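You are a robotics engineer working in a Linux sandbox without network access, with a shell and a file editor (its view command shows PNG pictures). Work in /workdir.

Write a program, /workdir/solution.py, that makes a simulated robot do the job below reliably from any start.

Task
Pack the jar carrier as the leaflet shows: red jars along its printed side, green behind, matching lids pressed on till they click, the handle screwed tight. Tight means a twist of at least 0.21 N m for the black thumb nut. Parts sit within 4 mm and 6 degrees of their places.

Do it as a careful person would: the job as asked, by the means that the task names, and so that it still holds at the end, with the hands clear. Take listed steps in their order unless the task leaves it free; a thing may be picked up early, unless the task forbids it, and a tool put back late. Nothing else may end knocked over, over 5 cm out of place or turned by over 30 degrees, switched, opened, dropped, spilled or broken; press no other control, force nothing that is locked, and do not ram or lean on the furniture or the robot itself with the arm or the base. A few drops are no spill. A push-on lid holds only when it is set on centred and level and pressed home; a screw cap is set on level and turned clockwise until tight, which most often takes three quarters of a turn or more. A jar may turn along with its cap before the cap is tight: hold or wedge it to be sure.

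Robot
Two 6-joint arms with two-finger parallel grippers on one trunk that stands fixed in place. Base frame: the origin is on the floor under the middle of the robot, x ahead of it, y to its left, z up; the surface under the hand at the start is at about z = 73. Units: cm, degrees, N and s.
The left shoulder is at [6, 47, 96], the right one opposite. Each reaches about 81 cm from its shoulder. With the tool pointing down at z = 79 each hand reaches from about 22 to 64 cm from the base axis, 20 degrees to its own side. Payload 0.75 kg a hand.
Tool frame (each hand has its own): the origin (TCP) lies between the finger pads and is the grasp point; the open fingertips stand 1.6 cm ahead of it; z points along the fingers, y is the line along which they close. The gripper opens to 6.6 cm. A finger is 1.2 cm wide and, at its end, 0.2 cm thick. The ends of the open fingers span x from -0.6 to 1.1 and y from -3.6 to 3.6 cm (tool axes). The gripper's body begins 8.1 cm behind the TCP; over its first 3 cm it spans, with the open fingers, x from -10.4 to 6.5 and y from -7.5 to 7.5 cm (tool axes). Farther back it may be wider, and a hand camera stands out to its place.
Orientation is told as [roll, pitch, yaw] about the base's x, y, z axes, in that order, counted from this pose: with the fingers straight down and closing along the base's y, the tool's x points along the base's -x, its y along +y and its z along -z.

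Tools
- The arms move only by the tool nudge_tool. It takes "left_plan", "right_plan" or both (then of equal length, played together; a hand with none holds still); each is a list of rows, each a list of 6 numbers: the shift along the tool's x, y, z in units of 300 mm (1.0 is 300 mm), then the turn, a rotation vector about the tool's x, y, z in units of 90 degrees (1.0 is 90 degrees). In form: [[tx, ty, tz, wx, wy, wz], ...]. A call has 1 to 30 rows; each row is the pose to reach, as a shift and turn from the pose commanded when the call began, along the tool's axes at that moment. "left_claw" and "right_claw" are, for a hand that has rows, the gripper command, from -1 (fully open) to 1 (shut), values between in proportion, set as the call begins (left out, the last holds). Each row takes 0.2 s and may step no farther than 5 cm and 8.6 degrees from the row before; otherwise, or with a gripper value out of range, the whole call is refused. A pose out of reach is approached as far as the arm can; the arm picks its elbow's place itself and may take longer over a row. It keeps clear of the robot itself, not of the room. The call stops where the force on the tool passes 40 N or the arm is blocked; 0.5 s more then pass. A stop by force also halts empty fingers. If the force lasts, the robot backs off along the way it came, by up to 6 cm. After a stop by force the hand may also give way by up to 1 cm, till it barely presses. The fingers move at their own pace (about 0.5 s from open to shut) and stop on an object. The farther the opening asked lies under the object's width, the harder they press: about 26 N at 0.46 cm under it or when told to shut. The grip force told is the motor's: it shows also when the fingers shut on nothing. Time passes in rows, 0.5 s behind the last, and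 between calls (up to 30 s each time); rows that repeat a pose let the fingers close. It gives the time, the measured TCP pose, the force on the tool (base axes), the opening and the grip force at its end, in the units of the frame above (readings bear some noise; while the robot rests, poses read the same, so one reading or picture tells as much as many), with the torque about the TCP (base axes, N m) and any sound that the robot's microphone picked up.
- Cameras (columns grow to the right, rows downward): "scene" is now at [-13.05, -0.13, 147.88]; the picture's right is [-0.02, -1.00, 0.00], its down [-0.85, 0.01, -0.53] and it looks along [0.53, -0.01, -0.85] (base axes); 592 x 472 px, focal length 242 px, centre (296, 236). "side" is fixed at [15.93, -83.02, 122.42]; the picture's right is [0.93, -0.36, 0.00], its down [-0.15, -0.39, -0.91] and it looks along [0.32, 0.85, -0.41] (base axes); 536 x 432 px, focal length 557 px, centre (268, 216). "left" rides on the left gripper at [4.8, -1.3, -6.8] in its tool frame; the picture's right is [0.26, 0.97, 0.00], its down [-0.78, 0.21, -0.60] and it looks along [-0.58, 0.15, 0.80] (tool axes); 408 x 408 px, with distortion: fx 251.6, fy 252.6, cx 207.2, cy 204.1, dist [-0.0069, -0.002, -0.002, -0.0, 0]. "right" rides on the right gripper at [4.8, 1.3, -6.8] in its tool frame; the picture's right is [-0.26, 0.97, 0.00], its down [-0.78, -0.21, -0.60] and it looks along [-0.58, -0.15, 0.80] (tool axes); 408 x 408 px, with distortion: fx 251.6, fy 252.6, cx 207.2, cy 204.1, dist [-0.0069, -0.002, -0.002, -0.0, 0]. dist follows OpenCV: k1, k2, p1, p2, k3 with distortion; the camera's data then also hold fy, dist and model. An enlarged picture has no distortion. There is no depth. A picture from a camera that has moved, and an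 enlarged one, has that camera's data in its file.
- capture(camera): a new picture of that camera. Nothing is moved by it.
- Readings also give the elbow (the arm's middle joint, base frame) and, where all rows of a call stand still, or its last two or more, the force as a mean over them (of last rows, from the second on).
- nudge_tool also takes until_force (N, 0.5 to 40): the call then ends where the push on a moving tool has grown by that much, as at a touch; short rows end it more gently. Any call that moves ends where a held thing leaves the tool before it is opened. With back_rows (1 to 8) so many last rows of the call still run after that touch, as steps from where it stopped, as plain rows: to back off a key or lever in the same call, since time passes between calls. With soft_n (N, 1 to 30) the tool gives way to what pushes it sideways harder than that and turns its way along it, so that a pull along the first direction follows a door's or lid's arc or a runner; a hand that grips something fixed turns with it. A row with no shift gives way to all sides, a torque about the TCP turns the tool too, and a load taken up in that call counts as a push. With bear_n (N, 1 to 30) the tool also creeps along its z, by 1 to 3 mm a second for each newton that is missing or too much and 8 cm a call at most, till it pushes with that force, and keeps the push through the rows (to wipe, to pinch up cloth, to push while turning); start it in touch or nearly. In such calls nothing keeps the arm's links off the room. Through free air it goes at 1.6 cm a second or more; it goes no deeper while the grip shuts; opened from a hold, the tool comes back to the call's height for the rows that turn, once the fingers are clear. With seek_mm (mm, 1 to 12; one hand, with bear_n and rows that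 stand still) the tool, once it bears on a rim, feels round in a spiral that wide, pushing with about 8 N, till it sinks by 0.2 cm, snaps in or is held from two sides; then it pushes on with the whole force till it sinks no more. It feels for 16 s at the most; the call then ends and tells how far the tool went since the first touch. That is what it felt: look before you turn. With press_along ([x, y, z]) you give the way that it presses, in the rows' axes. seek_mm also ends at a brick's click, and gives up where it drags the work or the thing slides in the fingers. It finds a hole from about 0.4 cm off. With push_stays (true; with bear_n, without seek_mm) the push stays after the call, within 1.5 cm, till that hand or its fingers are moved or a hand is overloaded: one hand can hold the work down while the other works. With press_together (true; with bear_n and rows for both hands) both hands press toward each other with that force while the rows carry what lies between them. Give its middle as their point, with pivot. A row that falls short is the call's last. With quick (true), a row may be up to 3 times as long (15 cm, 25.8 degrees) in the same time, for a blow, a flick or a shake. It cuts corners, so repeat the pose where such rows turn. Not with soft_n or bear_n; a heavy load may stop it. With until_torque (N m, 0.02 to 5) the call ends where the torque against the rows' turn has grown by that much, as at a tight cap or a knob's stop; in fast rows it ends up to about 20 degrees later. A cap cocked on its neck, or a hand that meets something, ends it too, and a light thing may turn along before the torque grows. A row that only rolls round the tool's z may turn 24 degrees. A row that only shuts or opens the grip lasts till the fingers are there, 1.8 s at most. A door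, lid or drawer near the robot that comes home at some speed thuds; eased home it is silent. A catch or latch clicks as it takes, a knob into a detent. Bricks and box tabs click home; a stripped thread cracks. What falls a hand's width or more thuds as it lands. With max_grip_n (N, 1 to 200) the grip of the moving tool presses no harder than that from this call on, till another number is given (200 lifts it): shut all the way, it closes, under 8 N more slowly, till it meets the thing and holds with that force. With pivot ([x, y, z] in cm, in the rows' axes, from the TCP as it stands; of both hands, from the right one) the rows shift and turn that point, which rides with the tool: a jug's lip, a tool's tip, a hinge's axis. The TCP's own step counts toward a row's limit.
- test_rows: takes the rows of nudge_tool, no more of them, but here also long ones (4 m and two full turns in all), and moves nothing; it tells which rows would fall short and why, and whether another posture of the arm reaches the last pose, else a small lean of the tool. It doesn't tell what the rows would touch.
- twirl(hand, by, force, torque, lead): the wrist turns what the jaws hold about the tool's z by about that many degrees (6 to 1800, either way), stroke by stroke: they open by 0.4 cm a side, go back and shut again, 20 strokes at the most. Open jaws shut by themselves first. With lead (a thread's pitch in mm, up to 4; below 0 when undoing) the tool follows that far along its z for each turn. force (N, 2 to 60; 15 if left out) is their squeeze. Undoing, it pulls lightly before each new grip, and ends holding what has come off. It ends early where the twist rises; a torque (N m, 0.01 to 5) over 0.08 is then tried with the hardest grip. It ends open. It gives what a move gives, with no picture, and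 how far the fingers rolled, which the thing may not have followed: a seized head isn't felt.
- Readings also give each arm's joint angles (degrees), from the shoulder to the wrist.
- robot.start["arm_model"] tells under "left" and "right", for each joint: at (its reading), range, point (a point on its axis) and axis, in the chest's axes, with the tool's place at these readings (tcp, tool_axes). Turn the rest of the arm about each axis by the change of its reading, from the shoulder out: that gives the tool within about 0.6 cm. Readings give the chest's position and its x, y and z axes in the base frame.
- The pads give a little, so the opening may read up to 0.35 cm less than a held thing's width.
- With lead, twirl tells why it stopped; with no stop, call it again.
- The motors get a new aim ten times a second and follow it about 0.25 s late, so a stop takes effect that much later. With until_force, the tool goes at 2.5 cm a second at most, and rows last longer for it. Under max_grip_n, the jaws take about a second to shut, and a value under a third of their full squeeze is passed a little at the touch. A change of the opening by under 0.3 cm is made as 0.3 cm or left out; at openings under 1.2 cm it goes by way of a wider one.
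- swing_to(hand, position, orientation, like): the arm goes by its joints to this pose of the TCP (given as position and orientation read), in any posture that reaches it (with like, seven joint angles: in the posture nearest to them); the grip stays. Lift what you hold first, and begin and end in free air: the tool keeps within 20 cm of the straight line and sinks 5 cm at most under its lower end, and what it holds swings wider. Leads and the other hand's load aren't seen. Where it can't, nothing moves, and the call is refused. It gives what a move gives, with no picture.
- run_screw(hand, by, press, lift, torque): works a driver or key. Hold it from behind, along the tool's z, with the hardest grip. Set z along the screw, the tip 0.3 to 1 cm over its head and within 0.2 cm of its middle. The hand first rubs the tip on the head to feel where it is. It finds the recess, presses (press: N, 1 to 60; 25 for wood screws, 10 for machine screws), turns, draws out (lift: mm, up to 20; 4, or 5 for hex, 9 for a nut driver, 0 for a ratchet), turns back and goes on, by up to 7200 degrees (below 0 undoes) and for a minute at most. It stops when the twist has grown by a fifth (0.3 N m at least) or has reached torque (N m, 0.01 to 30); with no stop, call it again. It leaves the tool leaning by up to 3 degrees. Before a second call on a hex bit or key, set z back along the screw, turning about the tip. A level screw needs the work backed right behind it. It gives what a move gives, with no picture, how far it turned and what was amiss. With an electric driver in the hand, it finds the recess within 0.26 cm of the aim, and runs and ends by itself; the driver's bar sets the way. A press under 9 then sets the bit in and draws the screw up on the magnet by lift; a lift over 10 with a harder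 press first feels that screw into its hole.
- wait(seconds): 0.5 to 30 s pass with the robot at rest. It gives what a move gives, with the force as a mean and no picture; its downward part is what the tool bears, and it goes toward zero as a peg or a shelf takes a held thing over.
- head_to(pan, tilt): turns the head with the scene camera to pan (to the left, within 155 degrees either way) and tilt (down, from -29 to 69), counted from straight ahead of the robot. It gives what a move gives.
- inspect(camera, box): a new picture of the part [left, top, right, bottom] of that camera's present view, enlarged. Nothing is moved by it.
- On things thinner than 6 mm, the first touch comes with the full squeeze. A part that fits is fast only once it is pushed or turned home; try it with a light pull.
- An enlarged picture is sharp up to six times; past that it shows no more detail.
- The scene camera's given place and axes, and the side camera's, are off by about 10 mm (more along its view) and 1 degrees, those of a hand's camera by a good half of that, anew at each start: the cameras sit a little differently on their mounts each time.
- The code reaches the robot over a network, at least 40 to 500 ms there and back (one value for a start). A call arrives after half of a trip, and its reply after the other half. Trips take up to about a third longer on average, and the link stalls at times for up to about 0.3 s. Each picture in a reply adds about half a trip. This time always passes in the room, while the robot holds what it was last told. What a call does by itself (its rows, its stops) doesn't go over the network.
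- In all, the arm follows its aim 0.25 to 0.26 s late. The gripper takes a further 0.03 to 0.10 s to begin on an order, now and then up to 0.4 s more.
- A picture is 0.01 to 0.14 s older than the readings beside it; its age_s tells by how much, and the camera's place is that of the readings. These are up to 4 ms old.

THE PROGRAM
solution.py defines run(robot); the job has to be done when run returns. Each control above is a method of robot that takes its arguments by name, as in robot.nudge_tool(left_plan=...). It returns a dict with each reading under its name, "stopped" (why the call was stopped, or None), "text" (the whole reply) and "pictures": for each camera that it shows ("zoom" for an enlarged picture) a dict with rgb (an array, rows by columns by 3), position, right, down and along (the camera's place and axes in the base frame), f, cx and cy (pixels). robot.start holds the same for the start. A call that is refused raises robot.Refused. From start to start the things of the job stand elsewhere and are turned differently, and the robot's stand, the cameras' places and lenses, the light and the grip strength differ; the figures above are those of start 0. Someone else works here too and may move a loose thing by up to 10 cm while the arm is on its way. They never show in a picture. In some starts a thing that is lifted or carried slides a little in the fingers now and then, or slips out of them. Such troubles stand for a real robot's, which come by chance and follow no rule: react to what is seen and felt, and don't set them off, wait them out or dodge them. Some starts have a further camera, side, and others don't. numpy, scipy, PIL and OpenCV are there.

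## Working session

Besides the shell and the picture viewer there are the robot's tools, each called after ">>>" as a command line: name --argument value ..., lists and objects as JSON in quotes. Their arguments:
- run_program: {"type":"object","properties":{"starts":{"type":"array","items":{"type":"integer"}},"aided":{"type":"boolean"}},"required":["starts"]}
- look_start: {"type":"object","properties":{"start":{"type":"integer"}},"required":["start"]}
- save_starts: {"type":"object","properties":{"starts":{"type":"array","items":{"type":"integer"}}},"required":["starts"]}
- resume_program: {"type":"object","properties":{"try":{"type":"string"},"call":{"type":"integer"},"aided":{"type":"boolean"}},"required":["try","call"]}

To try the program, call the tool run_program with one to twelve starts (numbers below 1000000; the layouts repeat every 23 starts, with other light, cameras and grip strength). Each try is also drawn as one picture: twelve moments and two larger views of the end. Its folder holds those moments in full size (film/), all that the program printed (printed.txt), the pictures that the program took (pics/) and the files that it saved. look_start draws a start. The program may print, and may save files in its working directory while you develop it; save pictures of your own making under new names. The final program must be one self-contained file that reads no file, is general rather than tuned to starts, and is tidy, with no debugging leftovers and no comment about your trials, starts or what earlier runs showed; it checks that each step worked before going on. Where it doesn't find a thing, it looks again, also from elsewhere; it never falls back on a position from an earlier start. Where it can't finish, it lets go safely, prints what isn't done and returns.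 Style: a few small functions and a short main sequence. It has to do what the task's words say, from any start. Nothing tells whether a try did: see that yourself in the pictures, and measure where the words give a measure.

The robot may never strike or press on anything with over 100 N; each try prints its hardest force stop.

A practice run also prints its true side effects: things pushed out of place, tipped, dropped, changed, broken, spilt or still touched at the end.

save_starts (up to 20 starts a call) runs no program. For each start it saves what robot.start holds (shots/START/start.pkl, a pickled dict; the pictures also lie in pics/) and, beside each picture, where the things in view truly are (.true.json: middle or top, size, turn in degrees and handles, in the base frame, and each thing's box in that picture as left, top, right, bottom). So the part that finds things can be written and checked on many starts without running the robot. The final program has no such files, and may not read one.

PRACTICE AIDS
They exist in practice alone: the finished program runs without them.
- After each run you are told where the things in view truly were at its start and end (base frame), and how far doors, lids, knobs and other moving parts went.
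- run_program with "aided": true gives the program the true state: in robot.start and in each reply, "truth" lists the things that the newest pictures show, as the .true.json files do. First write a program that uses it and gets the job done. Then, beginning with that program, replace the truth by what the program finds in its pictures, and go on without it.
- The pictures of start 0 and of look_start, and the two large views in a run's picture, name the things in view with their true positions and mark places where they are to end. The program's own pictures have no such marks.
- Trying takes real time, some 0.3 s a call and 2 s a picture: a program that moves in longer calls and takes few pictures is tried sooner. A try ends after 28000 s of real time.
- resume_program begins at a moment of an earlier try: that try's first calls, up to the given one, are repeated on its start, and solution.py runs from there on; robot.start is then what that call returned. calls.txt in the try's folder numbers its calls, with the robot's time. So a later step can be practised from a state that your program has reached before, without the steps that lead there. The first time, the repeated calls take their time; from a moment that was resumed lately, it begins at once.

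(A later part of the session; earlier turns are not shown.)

```bash
cd /workdir && cat src/f_arm.py; sed -n 315,352p src/g_job.py
```

```text
# ---------------------------------------------------------------- moving an arm

STIFFNESS = np.array([130, 245, 245, 50, 50, 12])
FRICTION = np.array([0.22, 0.72, 0.35, 0.1, 0.05, 0.25])
LEARNING = np.array([0.6, 0.6, 0.6, 0.3, 0.3, 0.3])
MOST_BIAS = np.array([0.8, 1.2, 2.5, 0.5, 1.0, 0.6])
JOINT_ENDS = np.array([180, -9.1, 180, 180, 180, 180])
WRIST_TURN = 158.0
WEIGHTS = {"jar": 1.8, "handle": 0.5}
PARKS = {hand: ([30, 38 * side, 100], [0, -40, -62 * side]) for hand, side in SIDE.items()}


def giving(hand, angles, weight, point):
    """How far each joint gives under a weight at a point, which is told from the joints' frames."""
    frames = np.array(joint_frames(hand, angles))
    axes = frames[np.arange(6), :3, ["xyz".index(axis) for axis in JOINT_AXES]]
    torques = (axes * np.cross(point - frames[:6, :3, 3], (0, 0, -weight))).sum(1) / 100
    return np.degrees(torques / STIFFNESS)


def sagging(angles):
    """How far the joints give under the arm's own weight."""
    upper, fore, tool = np.cos(np.radians(np.cumsum(angles[[1, 2, 4]])))
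    return np.array([0, 0.42 * upper + 0.94 * fore + 0.2 * tool, 0.58 * fore + 0.2 * tool, 0, 0, 0])


class Arm:
    """Brings the tool to true poses, leading each joint's command by its sag and friction."""

    def __init__(self, robot, hand):
        self.robot, self.hand, self.name = robot, hand, hand.name
        self.bias, self.drag, self.command = np.zeros(6), np.zeros(6), hand.read
        self.parked, self.adrift, self.reply, self.heard = False, True, robot.start, ""
        self.load, self.took = None, None

    @property
    def pose(self):
        return self.hand.tool.pose

    def reading(self, name):
        return self.reply[f"{self.name}_{name}"]

    def call(self, tool, **arguments):
        try:
            self.reply = getattr(self.robot, tool)(**arguments)
        except self.robot.Refused as refusal:
            raise Trouble(f"a move was refused: {refusal}") from refusal
        self.hand.take(self.reply)
        self.heard += "".join(line for line in self.reply["text"].splitlines() if line.startswith("heard"))
        return self.reply

    def holds(self, kind):
        """Whether the fingers are as far apart as they are on such a thing."""
        return 0.8 * WIDTHS[kind] < self.hand.width + 0.15 < WIDTHS[kind] + 0.5

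    def swing_to_park(self):
        position, orientation = PARKS[self.name]
        self.call("swing_to", hand=self.name, position=position, orientation=orientation)
        self.command, self.drag, self.parked, self.adrift = tool_at(position, orientation), np.zeros(6), True, False

    def lead(self, angles, push=0.0):
        """How far the commands have to lead the joints for the tool to push down with that force."""
        weight = WEIGHTS.get(self.load.kind, 0) if self.load else 0
        return (self.bias + FRICTION * self.drag - sagging(angles)
                + giving(self.name, angles, push - weight, joint_frames(self.name, angles)[-1][:3, 3]))

    def commands_for(self, poses, pushes=0.0):
        commands, turned = [], self.hand.angles
        for angles, push in zip(map(self.hand.angles_for, poses), np.broadcast_to(pushes, len(poses))):
            moving = np.abs(angles - turned) > 0.08
            self.drag, turned = np.where(moving, np.sign(angles - turned), self.drag), np.where(moving, angles, turned)
            command = joint_frames(self.name, np.minimum(angles + self.lead(angles, push), JOINT_ENDS))[-1]
            last = commands[-1] if commands else self.command
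            change = untwist(inv(last) @ command)
            count = int(max(norm(change[:3]) / 4.8, np.degrees(norm(change[3:])) / 8.2)) + 1
            commands += [last @ twist(change * (k + 1) / count) for k in range(count)]
        return commands

    def send(self, commands, opening=None, **options):
        """Plays the commands, in as many calls as it takes. Tells whether they ended on a torque that was asked."""
        if opening is not None:
            options[self.name + "_claw"] = float(np.clip(1 - opening / 3.3, -1, 1))
        for first in range(0, len(commands), 30):
            chunk = commands[first:first + 30]
            rows = [(untwist(inv(self.command) @ command) / np.repeat((30, np.pi / 2), 3)).tolist() for command in chunk]
            self.call("nudge_tool", **{self.name + "_plan": rows}, **options)
            self.command, self.parked = chunk[-1], False
            self.adrift |= "out of reach" in self.reply["text"]
            if re.search(rf"out of reach[^(]*\b{len(chunk)} \(", self.reply["text"]):
                self.lose_command()
                raise Trouble("a pose was out of reach")
            if self.reply["stopped"]:
                self.lose_command()
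                if "until_torque" in options and "torque" in self.reply["stopped"]:
                    return True
                raise Trouble(self.reply["stopped"])
            if self.load and not self.holds(self.load.kind):
                raise Trouble(f"the {self.load} slipped out")
        return False

    def lose_command(self):
        """After a call that moved the command by itself, it is taken to be where the joints would rest."""
        self.drag, self.adrift = np.zeros(6), True
        self.command = joint_frames(self.name, self.hand.angles + self.lead(self.hand.angles))[-1]

    def move(self, *legs, opening=None, free=True):
        """Goes along legs of poses, with a short halt after each. In free air it learns how the joints sag."""
        self.send(self.commands_for([pose for leg in legs for pose in leg + leg[-1:]]), opening)
        if free and norm((self.pose - legs[-1][-1])[:3, 3]) > 3:
            raise Trouble("the hand met something")
        if free:
            angles = self.hand.angles
            error = joints_for(self.name, self.command) - angles - self.lead(angles)
            self.bias = np.clip(self.bias + LEARNING * error.clip(-1, 1), -MOST_BIAS, MOST_BIAS)

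    def press(self, pose, force, start=0.0):
        """Pushes straight down with a force that grows to so many N, if the tool is held at this pose."""
        pushes = np.r_[np.linspace(start, force, int(abs(force - start) / 2.5) + 2)[1:], force]
        self.send(self.commands_for([within_reach(self.name, pose)] * len(pushes), pushes))

    def rub(self, pose, force, radius):
        """Feels round a pose in a spiral that wide, pushing down with that force."""
        shares = np.linspace(0, 1, 30)
        spiral = [shift(*(radius * share * turn("z", 1080 * share)[:2, 0])) @ pose for share in shares]
        self.send(self.commands_for([within_reach(self.name, pose) for pose in spiral], force))

    def draw(self, pose, force):
        """Slides the tool to a pose, pushing down with that force."""
        self.send(self.commands_for(sweep(self.name, self.pose, within_reach(self.name, pose), 0.4), force))

    def through(self, *poses, step=0.5, **options):
        """Goes slowly from pose to pose."""
        poses = [within_reach(self.name, pose) for pose in poses]
        self.move(*(sweep(self.name, a, b, step) for a, b in zip([self.pose] + poses, poses)), **options)

    def lower(self, pose, **options):
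        """Comes onto a pose from straight above, so that friction always acts on the joints alike."""
        self.through(raised(pose, max(self.pose[2, 3] - 0.3, pose[2, 3] + 0.5)), pose, **options)

    def miss(self, pose, lever=3.0):
        """How far sideways the tool is from a pose, with its turn counted at so many cm."""
        return np.hypot(norm(pose[:2, 3] - self.pose[:2, 3]), lever * norm(untwist(inv(pose) @ self.pose)[3:]))

    def roll(self, angle, step=23.0, **options):
        """Turns the last joint alone, clockwise for a tool that points down."""
        angles = np.linspace(0, angle, int(abs(angle) / step) + 2)
        return self.send([self.command @ turn("z", value) for value in np.r_[angles[1:], angle, angle]], **options)

    def screw(self, step):
        """Turns what is gripped as far as the wrist goes or till it binds. Tells the greatest twist that was read."""
        twists = [0.0]
        if self.roll(WRIST_TURN - self.hand.angles[5], step, until_torque=0.15):
            while len(twists) < 6 and max(twists) < 0.37:
                self.roll(2.0)
                twists.append(self.reading("wrist_torque")[2])
        return max(twists)

    def grip(self, opening):
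        self.send([self.command] * 3, opening)

        self.hover(arm, lambda: target(ENTRIES["nut"] + 0.6), [arm.load, base], 0.12, scene=True)
        arm.lower(target(ENTRIES["nut"] - 0.3), free=False)
        for radius in (0, 0.35):
            if radius:
                arm.rub(target(ENTRIES["nut"]), 4, radius)
            arm.through(target(THREAD - 0.1), step=0.25, free=False)
            if self.sink(arm, target(THREAD), 0.15, (4,)) < 0.35:
                return arm.press(arm.pose, 1.5, 1.5)
        raise Trouble("the nut did not find its stud")

    def over_nut(self, arm, nut, step, twisted, height=0.0):
        """The upright tool on the stud's axis, so high over its grip on the nut and so far turned from the arm."""
        tool = standing(*(self.world.carrier.pose @ step.place)[:2, 3], 0, nut.pose[2, 3] + NUT_GRASP + height)
        return tool @ turn("z", heading_of(arm.name, tool @ DOWN)[0] + twisted) @ DOWN

    def tighten(self, nut, step):
        """Turns a nut that sits on its stud, stroke by stroke, till it is tight."""
        carrier = self.world.carrier
        arm = min(self.arms.values(), key=lambda arm: norm(nut.pose[:3, 3] - shoulder(arm.name)))
        self.travel(arm, self.over_nut(arm, nut, step, 0, 2.5), WIDTHS["nut"] + 1.0)
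        for _ in range(12):
            arm.roll(-WRIST_TURN - arm.hand.angles[5])
            twisted = heading_of(arm.name, arm.pose)[1]
            nut.put(raised(carrier.pose @ step.place, nut.pose[2, 3]), ON_STUD, carrier)
            self.hover(arm, lambda: self.over_nut(arm, nut, step, twisted), [carrier], 0.22)
            if arm.pose[2, 3] < nut.pose[2, 3] + NUT_GRASP - 0.35:
                arm.through(self.over_nut(arm, nut, step, twisted))
            arm.grip(0)
            if not arm.holds("nut"):
                raise Trouble("the fingers did not close on the nut")
            height, start = (nut.pose - carrier.pose @ step.place)[2, 3], arm.hand.angles[5]
            if height > THREAD - 0.2:
                arm.press(arm.pose, 3)
            nut.twist = arm.screw(23 if height > 0.24 else 7) - WRIST_FRICTION
            nut.base = shift(0, 0, -min(height, PITCH * (arm.hand.angles[5] - start) / 360)) @ nut.base
            if nut.twist > TIGHT:
                break
```

```bash
cd /workdir && cat src/b_shapes.py; cat src/z_debug.py 2>/dev/null || cat dev/z_debug.py
```

```text
# ---------------------------------------------------------------- shapes

def ring(radius, z, count, x=0.0, y=0.0):
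    """Points round a level circle, each with its tangent."""
    angle = np.arange(count) * 2 * np.pi / count
    c, s = np.cos(angle), np.sin(angle)
    return np.c_[x + radius * c, y + radius * s, z + 0 * c, -s, c, 0 * c]


def line(start, end, step=0.5):
    """Points along a straight edge, each with its tangent."""
    start, along = np.array(start, float), np.subtract(end, start)
    count = max(2, int(norm(along) / step))
    share = (np.arange(count)[:, None] + 0.5) / count
    return np.c_[start + share * along, np.tile(along / norm(along), (count, 1))]


class Solid:
    """A convex solid. A round one keeps its axis and radius as `tube`."""

    def __init__(self, corners, edges=None, tube=None):
        self.corners, self.edges, self.tube = np.array(corners, float), edges, tube
        self.planes = np.unique(ConvexHull(self.corners).equations.round(5), axis=0)
        self.low, self.high = self.corners.min(0), self.corners.max(0)

    def gaps(self, points):
        """How far the points are from this solid and from the room under it."""
        radius = self.tube[1] if self.tube else 0.0
        aside = np.maximum(self.low + radius - points, points - self.high + radius)[:, :2].clip(0)
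        return np.hypot((norm(aside, axis=1) - radius).clip(0), (points[:, 2] - self.high[2]).clip(0))

    def distances(self, points):
        """How far the points are outside the solid, at the least."""
        return (points @ self.planes[:, :3].T + self.planes[:, 3]).max(-1)

    def hides(self, eye, points):
        height = points @ self.planes[:, :3].T + self.planes[:, 3] + 0.02
        rate = (eye - points) @ self.planes[:, :3].T
        cut = -height / np.where(np.abs(rate) < 1e-9, 1e-9, rate)
        return np.where(rate < -1e-9, cut, 0).max(1).clip(0) < np.where(rate >= -1e-9, cut, 1).min(1).clip(None, 1)


def block(x, y, z):
    corners = np.array(list(itertools.product(x, y, z)), float)
    pairs = [(i, i | bit) for i in range(8) for bit in (1, 2, 4) if not i & bit]
    return Solid(corners, np.vstack([line(corners[i], corners[j]) for i, j in pairs]))


def rod(radius, z, y=0.0, rims=None):
    corners = np.vstack([ring(radius, level, 16, y=y)[:, :3] for level in z])
    edges = [ring(radius, level, int(12 + 12 * radius), y=y) for level in (z if rims is None else rims)]
    return Solid(corners, np.vstack([np.zeros((0, 6))] + edges), (y, radius, *z))


def skin(corners, step):
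    """Points about a step apart all over the convex hull of these corners."""
    points = []
    for triangle in corners[ConvexHull(corners).simplices]:
        count = int(2 * norm(triangle - np.roll(triangle, 1, 0), axis=1).max() / step) + 1
        shares = [(i, j, count - i - j) for i in range(count + 1) for j in range(count + 1 - i)]
        points.append(np.array(shares) @ triangle / count)
    points = np.vstack([corners] + points)
    return points[np.unique(np.floor(points / step), axis=0, return_index=True)[1]]


class Shape:
    """Solids, the edges that they show, and spots on top where their paint is tested."""

    def __init__(self, solids, paint, spots, marks=()):
        self.solids, self.paint, self.spots = solids, paint, np.array(spots, float)[:, :3]
        self.corners = np.vstack([solid.corners for solid in solids])
        self.height = self.corners[:, 2].max()
        self.round = all(solid.tube for solid in solids)
        edges = [s.edges if s.tube else s.edges[self.creased(s.edges)] for s in solids]
        self.edges = np.vstack(edges + list(marks))
        self.skin = np.vstack([self.corners] + [skin(solid.corners, 0.8) for solid in solids])
        self.radius = norm(self.corners[:, :2], axis=1).max()
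        self.on_side = shift(0, 0, self.corners[:, 0].max()) @ turn("y", 90)

    def swivels(self, pose):
        """Whether a turn about the vertical would show."""
        return not self.round or toppled(pose)

    def sliding(self, pose, cm, degrees):
        """The covariance, in its own axes, of a slide on what it stands on. A round thing that lies may rock, too."""
        axes, rocks = adjoint(inv(frame(rotation=pose[:3, :3]))), self.round and toppled(pose)
        rise, tilt = (0.15, min(degrees, 4)) if rocks else (0.01, 0.02)
        return axes @ spread((cm, cm, rise), (tilt, tilt, degrees * self.swivels(pose))) @ axes.T

    def rims(self):
        """The edges of blocks that lie on the whole's convex hull, each with the normals of its two faces,
        ordered so that the edge's normal in a picture points outward when the first one faces the camera."""
        hull, rims = ConvexHull(self.corners).equations, []
        for solid in (solid for solid in self.solids if not solid.tube):
            for edge in solid.edges[self.creased(solid.edges)]:
                if (hull[:, :3] @ edge[:3] + hull[:, 3]).max() > -0.01:
                    first, second = solid.planes[np.abs(solid.planes @ np.r_[edge[:3], 1]) < 1e-3, :3]
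                    rims.append(np.r_[edge[:3], np.cross(first, second), first, second])
        return np.array(rims)

    def creased(self, edges):
        """False where two blocks meet flush."""
        probes = np.array(list(itertools.product((-0.03, 0.03), repeat=3)))
        filled = sum(np.any([s.distances(edges[:, :3] + probe) < 0 for s in self.solids], 0) for probe in probes)
        return filled % 4 != 0

    def outline(self, eye):
        """The edges, with the flanks of round parts as they lie when seen from `eye`."""
        edges = [self.edges]
        for y, radius, low, high in (solid.tube for solid in self.solids if solid.tube):
            toward = np.arctan2(eye[1] - y, eye[0])
            half = np.arccos(radius / max(np.hypot(eye[0], eye[1] - y), radius))
            for angle in (toward - half, toward + half) if half > 0.2 else ():
                u, v = radius * np.cos(angle), y + radius * np.sin(angle)
                edges.append(line((u, v, low), (u, v, high), 0.35))
        return np.vstack(edges)


FLOOR, WALL_TOP, POST_TOP, STUD_TOP, STUD_Y, STUD_RADIUS = 0.8, 4.5, 11.8, 15.0, 10.55, 0.38
STUD_AXES = np.array([(0, y, z) for y in (-STUD_Y, STUD_Y) for z in np.arange(STUD_TOP - STUD_RADIUS, WALL_TOP, -0.8)])
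CELL_X, CELL_Y, DIVIDER_HEIGHT, JAR_TOP, LID_SEAT, HANDLE_TOP = 3.3, 6.6, 3.6, 6.8, 5.75, POST_TOP + 1.6


def carrier_shape():
    solids = [block((-7.15, 7.15), (-11.45, 11.45), (0, FLOOR))]
    for s in (-1, 1):
        solids += [block((6.35 * s, 7.15 * s), (-11.45, 11.45), (FLOOR, WALL_TOP)),
                   block((-6.35, 6.35), (9.65 * s, 11.45 * s), (FLOOR, WALL_TOP)),
                   block((-1.1, 1.1), (9.86 * s, 11.45 * s), (WALL_TOP, POST_TOP)),
                   rod(STUD_RADIUS, (POST_TOP, STUD_TOP), y=STUD_Y * s, rims=())]
    return Shape(solids, "wood", [(x, y, 2) for x in (-6, 0, 6) for y in (-10.5, -5, 0, 5, 10.5)])


def divider_shape(half, notches, notch_z):
    marks = [line((x, y + side, notch_z[0]), (x, y + side, notch_z[1]), 0.3)
             for x in (-0.25, 0.25) for y in notches for side in (-0.3, 0.3)]
    spots = [(0, y, z) for y in np.linspace(1 - half, half - 1, 6) for z in (2.2, 3.2)]
    return Shape([block((-0.25, 0.25), (-half, half), (0, DIVIDER_HEIGHT))], "wood", spots, marks)


RACK_SLOTS = (-3.5, 0.0, 3.5)
SHAPES = {
    "carrier": carrier_shape(),
    "long divider": divider_shape(9.55, (-CELL_X, CELL_X), (1.8, 3.0)),
    "short divider": divider_shape(6.25, (0,), (0.6, 1.8)),
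    "rack": Shape([block((-4.75, 4.75), (-5, 5), (0, 1.4))], "wood",
                  [(x, y, 1.4) for x in (-4, -1.7, 1.7, 4) for y in (-4, 0, 4)]),
    "handle": Shape([block((-1.1, 1.1), (-12, 12), (0, 1.6))], "wood", line((0, -12, 1.3), (0, 12, 1.3), 2),
                    [ring(0.47, 1.6, 14, y=y) for y in (-STUD_Y, STUD_Y)]),
    "jar": Shape([rod(2.5, (0.25, 5.55), rims=(0.25, 1.48, 5.06)), rod(2.21, (5.55, 6.6), rims=()),
                  rod(2.03, (6.6, JAR_TOP), rims=(JAR_TOP,))], "pale", ring(1.4, JAR_TOP, 8)),
    "lid": Shape([rod(2.6, (0, 1.4))], "bright", ring(1.8, 1.4, 8)),
    "nut": Shape([rod(1.47, (0.6, 1.8)), rod(0.9, (0, 0.6), rims=(0,))], "black", ring(0.9, 1.8, 8),
                 [ring(0.36, 1.8, 10)]),
    "pot": Shape([rod(5.5, (0, 9.4))], "green", [(-5, y, z) for y in (-2, 0, 2) for z in (1, 4, 7)]),
}
RACKED = [(kind, shift(x, 0, 0.6)) for kind, x in zip(("short divider", "short divider", "long divider"), RACK_SLOTS)]
LABEL = np.vstack([ring(2.5, z, 20)[:, :3] for z in (1.8, 2.5, 3.3, 4.7)])


def filled_rack(dividers):
    """The rack as one shape with the (kind, place) pairs that stand in it."""
    blocks = [block(*(np.sort(apply(place, SHAPES[kind].corners), 0)[[0, -1]].T)) for kind, place in dividers]
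    spots = [apply(place, SHAPES[kind].spots[1::2]) for kind, place in dividers] or [SHAPES["rack"].spots]
    return Shape(SHAPES["rack"].solids + blocks, "wood", np.vstack(spots))


TIP, PAD_X = 1.6, 0.15
FINGER = np.array([(0.634, 0, TIP), (0.634, 0.217, TIP), (-0.333, 0.217, TIP), (-0.333, 0, TIP),
                   (2.45, 0.544, -4), (1.768, 2.638, -4), (-1.768, 2.638, -4), (-2.319, 0.544, -4)])


def finger_corners(width, side):
    return (FINGER + (0, width / 2, 0)) * (1, side, 1)


def box_corners(x, y, z):
    return np.array(list(itertools.product(x, y, z)), float)


def gripper_hulls(hand, width):
    """The corners of the gripper's convex parts in the tool's frame, the two fingers first."""
    camera_y = -1.3 * SIDE[hand]
    return [finger_corners(width, -1), finger_corners(width, 1),
            box_corners((-2.6, 2.8), (-width / 2 - 2.7, -width / 2 - 0.5), (-8.1, -4)),
            box_corners((-2.6, 2.8), (width / 2 + 0.5, width / 2 + 2.7), (-8.1, -4)),
            box_corners((-2.3, 2.3), (-7.6, 7.6), (-11.5, -8.1)),
            box_corners((-3.8, 3.8), (-4, 4), (-11.5, -8.1)),
            box_corners((3.8, 6.6), (camera_y - 1.1, camera_y + 1.1), (-9.4, -6.6)),
            box_corners((-10.5, -2.5), (-2.4, 2.4), (-14, -8.5)),
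            box_corners((-3.3, 3.3), (-3.3, 3.3), (-23, -11.5))]


LINK_HULL = box_corners((-4, 33), (-3.7, 3.7), (-3.7, 5))


# ================= debug hooks (dev only)
import os, pickle, time, traceback
np.set_printoptions(suppress=True, linewidth=200, precision=2)
DBG = dict(n=0, calls=0, truth=None, t=0.0, pics=True, packer=None)
_print = print
LOGF = open("log.txt", "w")
def dbg(*a):
    _print(f"{DBG['calls']:4d} {DBG['t']:6.1f}", *a, file=LOGF, flush=True)
class Spy:
    def __init__(s, robot): s.r = robot; s.start = robot.start; s.Refused = robot.Refused
    def __getattr__(s, name):
        def call(**k):
            r = getattr(s.r, name)(**k); DBG["calls"] += 1
            if name in ("capture", "inspect"): DBG["pic"] = DBG.get("pic", -1) + 1; list(r["pictures"].values())[0]["n"] = DBG["pic"]
            if "truth" in r: DBG["truth"] = r["truth"]
            if "time" in r: DBG["t"] = r["time"]
            if name not in ("capture", "inspect"):
                extra = [l for l in r["text"].split("\n") if l.strip() and not l.startswith(("left_", "right_", "time", "chest", "head pan", "truth", "left joints", "right joints"))]
                if extra: dbg("   TEXT", name, " | ".join(extra)[:600])
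            return r
        return call
def overlay(view, w, scale=2):
    im = cv2.resize(view.rgb, None, fx=scale, fy=scale, interpolation=cv2.INTER_CUBIC)
    for s in w.sights(view):
        for p in view.project(apply(s.node.pose, s.edges[:, :3])):
            cv2.circle(im, tuple(np.round(((p + .5) * scale - .5) * 16).astype(int).tolist()), 12, (255, 0, 255) if s.node.holder else (0, 255, 255), -1, cv2.LINE_AA, 4)
    return im
def fmt(pose):
    v = untwist(pose); return f"[{v[0]:.2f} {v[1]:.2f} {v[2]:.2f} | {np.degrees(v[3]):.1f} {np.degrees(v[4]):.1f} {np.degrees(v[5]):.1f}]"
def wrap(cls, name, after=None, before=None):
    if not hasattr(cls, name): return
    old = getattr(cls, name)
    def new(self, *a, **k):
        st = before(self, *a, **k) if before else None
        r = old(self, *a, **k)
        if after: after(self, r, st, *a, **k)
        return r
    setattr(cls, name, new)
wrap(View, "__init__", lambda v, r, st, picture, camera: setattr(v, "n", picture.get("n")))
def _track_b(w, views, things): return [(t, t.pose, inv(views[0].camera.pose) @ t.pose) for t in things], views[0].camera.pose
def _track_a(w, r, st, views, things):
    DBG["n"] += 1; v = views[0]; cam = "scene" if v.camera is w.scene else [h.name for h in w.hands.values() if h.camera is v.camera][0]
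    s = "; ".join(f"{t} {r.get(t, -1):.2f} d{v.camera.pose[:3, :3] @ ((inv(v.camera.pose) @ t.pose)[:3, 3] - rel[:3, 3])}" + (f" tilt {tilt_of(t.pose):.1f}" if t.holder else "") for t, p, rel in st[0][:3])
    low = [f"{t}:{x:.2f}" for t, x in r.items() if x < 0.5]
    dbg(f"  look#{DBG['n']} {cam} mean {np.mean(list(r.values()) or [0]):.2f} n{len(r)}", s, "LOW" if low else "", *low)
    if DBG["pics"]:
        cv2.imwrite(f"o{DBG['n']:03d}_{cam}.jpg", overlay(v, w)[..., ::-1], [1, 85])
        pickle.dump(dict(cam=v.camera.pose, f=v.f, centre=v.centre, things=[(t.kind, t.pose, bool(t.holder)) for t in w.known()], call=DBG["calls"], pic=v.n, tools={n: (h.tool.pose, h.width) for n, h in w.hands.items()}), open(f"o{DBG['n']:03d}_{cam}.pkl", "wb"))
wrap(World, "track", _track_a, _track_b)
def _move_a(arm, r, st, *legs, **k):
    tgt = legs[-1][-1]
    dbg(f" move {arm.name[0]} {[len(l) for l in legs]} to {tgt[:3, 3]} lean {180 - tilt_of(tgt):.0f} err {arm.pose[:3, 3] - tgt[:3, 3]} {np.degrees(norm(untwist(inv(tgt) @ arm.pose)[3:])):.1f} dq {arm.hand.angles - arm.hand.angles_for(tgt)} F {arm.reading('contact_force')} w {arm.hand.width}")
wrap(Arm, "move", _move_a)
MOVES = open("moves.pkl", "wb")
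def _send_a(arm, r, st, commands, *a, **k):
    pickle.dump(dict(hand=arm.name, qc=joints_for(arm.name, arm.command), q=arm.hand.angles, q0=st, drag=arm.drag, load=arm.load.kind if arm.load else None, by=traceback.extract_stack()[-3].name, n=len(commands), call=DBG["calls"], F=arm.reading("contact_force"), T=arm.reading("wrist_torque"), qr=arm.reading("joint angles"), bias=arm.bias.copy(), stop=r, z=arm.pose[2, 3]), MOVES); MOVES.flush()
wrap(Arm, "send", _send_a, lambda arm, *a, **k: arm.hand.angles.copy())
wrap(Arm, "press", lambda arm, r, st, tgt, force, *a: dbg(f" press {arm.name[0]} {force} err {arm.pose[:3, 3] - tgt[:3, 3]} {np.degrees(norm(untwist(inv(tgt) @ arm.pose)[3:])):.1f} dq {arm.hand.angles - arm.hand.angles_for(tgt)} F {arm.reading('contact_force')} T {arm.reading('wrist_torque')} w {arm.hand.width}"))
wrap(Arm, "grip", lambda arm, r, st, *a, **k: dbg(f" grip {arm.name[0]} {a} w {arm.hand.width} f {arm.reading('grasp_force')} F {arm.reading('contact_force')}"))
wrap(Packer, "pick", None, lambda p, arm, thing, plan: dbg(f"PICK {thing} {arm.name} at {thing.pose[:2, 3]} cost {plan.cost:.1f} lean {180 - tilt_of(plan.grasp.tool):.0f} tcp {plan.grasp.tool[:3, 3]}"))
for _n in ("pull", "put_on_table", "bring", "seat", "release", "set_aside", "clear_hands", "find_things", "put_back", "put_anywhere", "straighten", "drag", "stand_up", "fit_lid", "fit_handle", "fit_nut", "tip_in", "centre"):
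    wrap(Packer, _n, None, lambda p, *a, _n=_n, **k: dbg(_n.upper(), *[x[:3, 3] if isinstance(x, np.ndarray) else x for x in a if isinstance(x, (np.ndarray, Thing))]))
def _thr(p, r, st, arm, place):
    c = p.world.carrier; dbg("  THREADED", r, "ends", apply(inv(c.pose) @ arm.load.pose, [(0, y, 0) for y in (-STUD_Y, STUD_Y)]).ravel())
wrap(Packer, "threaded", _thr)
wrap(Arm, "rub", lambda arm, r, st, tgt, *a: dbg(f" rub {a} err {arm.pose[:3, 3] - tgt[:3, 3]} F {arm.reading('contact_force')}"))
wrap(Arm, "roll", lambda arm, r, st, *a, **k: dbg(f" roll {np.round(a, 1)} {r} j6 {arm.hand.angles[5]:.1f} z {arm.pose[2, 3] - TABLE:.2f} F {arm.reading('contact_force')} T {arm.reading('wrist_torque')} w {arm.hand.width}"))
wrap(Packer, "over_nut", lambda p, r, st, arm, nut, *a: DBG.update(nut=nut))
wrap(Arm, "screw", lambda arm, r, st, *a: dbg(f" SCREW {a} twist {r} nut z {DBG['nut'].pose[2, 3] - TABLE:.2f}"))
wrap(Packer, "inspect", lambda p, r, st, *a: dbg("INSPECT", r, np.array([p.fault(s) for s in STEPS])))
def truth_report(p):
    T = DBG["truth"]
    if not T: return
    T = [t for t in T if "centre" in t]
    c = [t for t in T if t["name"] == "jar carrier"]
    if not c: return
    C = standing(*c[0]["centre"][:2], c[0]["yaw"] + 90); dbg("   TRUE carrier", c[0]["centre"], c[0]["yaw"] + 90, "believed", p.world.carrier.pose[:2, 3], round(yaw_of(p.world.carrier.pose), 1))
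    for t in T:
        q = apply(inv(C), np.array(t["centre"]))
        if t is not c[0] and abs(q[0]) < 8 and abs(q[1]) < 12: dbg("   TRUE", t["name"], q, "yaw", t["yaw"] - c[0]["yaw"], "tilt", t["tilt"], t["foot_top_z"])
def _pack_b(p, k):
    step = STEPS[k]; dbg(f"STEP {k} {step.colour} {step.kind}")
    state = dict(world=p.world, overview=p.overview, arms={n: {k: v for k, v in vars(a).items() if k != "robot"} for n, a in p.arms.items()}, calls=DBG["calls"], other={k: v for k, v in vars(p).items() if k not in ("robot", "world", "planner", "arms", "overview")})
    class P(pickle.Pickler):
        def persistent_id(s, o):
            if isinstance(o, type) and o.__name__ in globals() and globals()[o.__name__] is o and o.__module__ == World.__module__: return ("cls", o.__name__)
            if isinstance(o, Shape): return ("shape", [k for k, v in SHAPES.items() if v is o][0])
    P(open(f"state{k}.pkl", "wb")).dump(state)
    if k >= STOP: raise SystemError("STOP")
wrap(Packer, "achieve", lambda p, r, st, k: (k in (2, 8, 14, 17) and truth_report(p), dbg("   FAULTS", np.array([p.fault(s) for s in STEPS[:k + 1]]))), _pack_b)
def print(*a):
    dbg("PRINT", *a); _print(*[str(x)[:90] for x in a])
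wrap(World, "survey", lambda w, r, st, *a, **k: dbg("SURVEY lacking", w.lacking()))
def load_state(p, path):
    class U(pickle.Unpickler):
        def persistent_load(s, i): return globals()[i[1]] if i[0] == "cls" else SHAPES[i[1]]
    st = U(open(path, "rb")).load(); p.world = st["world"]; p.overview = st["overview"]; p.planner = Planner(p.world); DBG["calls"] = st["calls"]; vars(p).update(st["other"])
    for n, a in p.arms.items(): vars(a).update(st["arms"][n])
_run = run
def run(robot):
    t0 = time.time()
    try:
        if RESUME:
            p = Packer.__new__(Packer); p.robot = Spy(robot); p.arms = {n: Arm.__new__(Arm) for n in SIDE}
            for a in p.arms.values(): a.robot = p.robot
            load_state(p, RESUME[0]); resumed(p, RESUME[1])
        else:
            globals()["STEPS_"] = STEPS; _run(Spy(robot))
    except Exception:
        dbg(' / '.join(l.strip() for l in traceback.format_exc().split(chr(10)) if 'in new' not in l and 'r = old' not in l and '~~' not in l and '^^' not in l)[-700:]); print(traceback.format_exc().strip().split(chr(10))[-1][-200:])
    print("calls", DBG["calls"], "sim", DBG["t"], "real", round(time.time() - t0))
def resumed(p, k):
    for t in p.world.things: vars(t).setdefault("twist", 0.0)
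    for a in p.arms.values(): vars(a).setdefault("adrift", False)
    if not p.world.known("pot"): p.clear_hands(); p.find_things(STEPS[k])
    for stage in STAGES:
        for number in stage:
            if number >= k: p.achieve(number)
        if stage[-1] >= k:
            for number in p.inspect(sorted({*SHORTS, *stage})): p.achieve(number)
```

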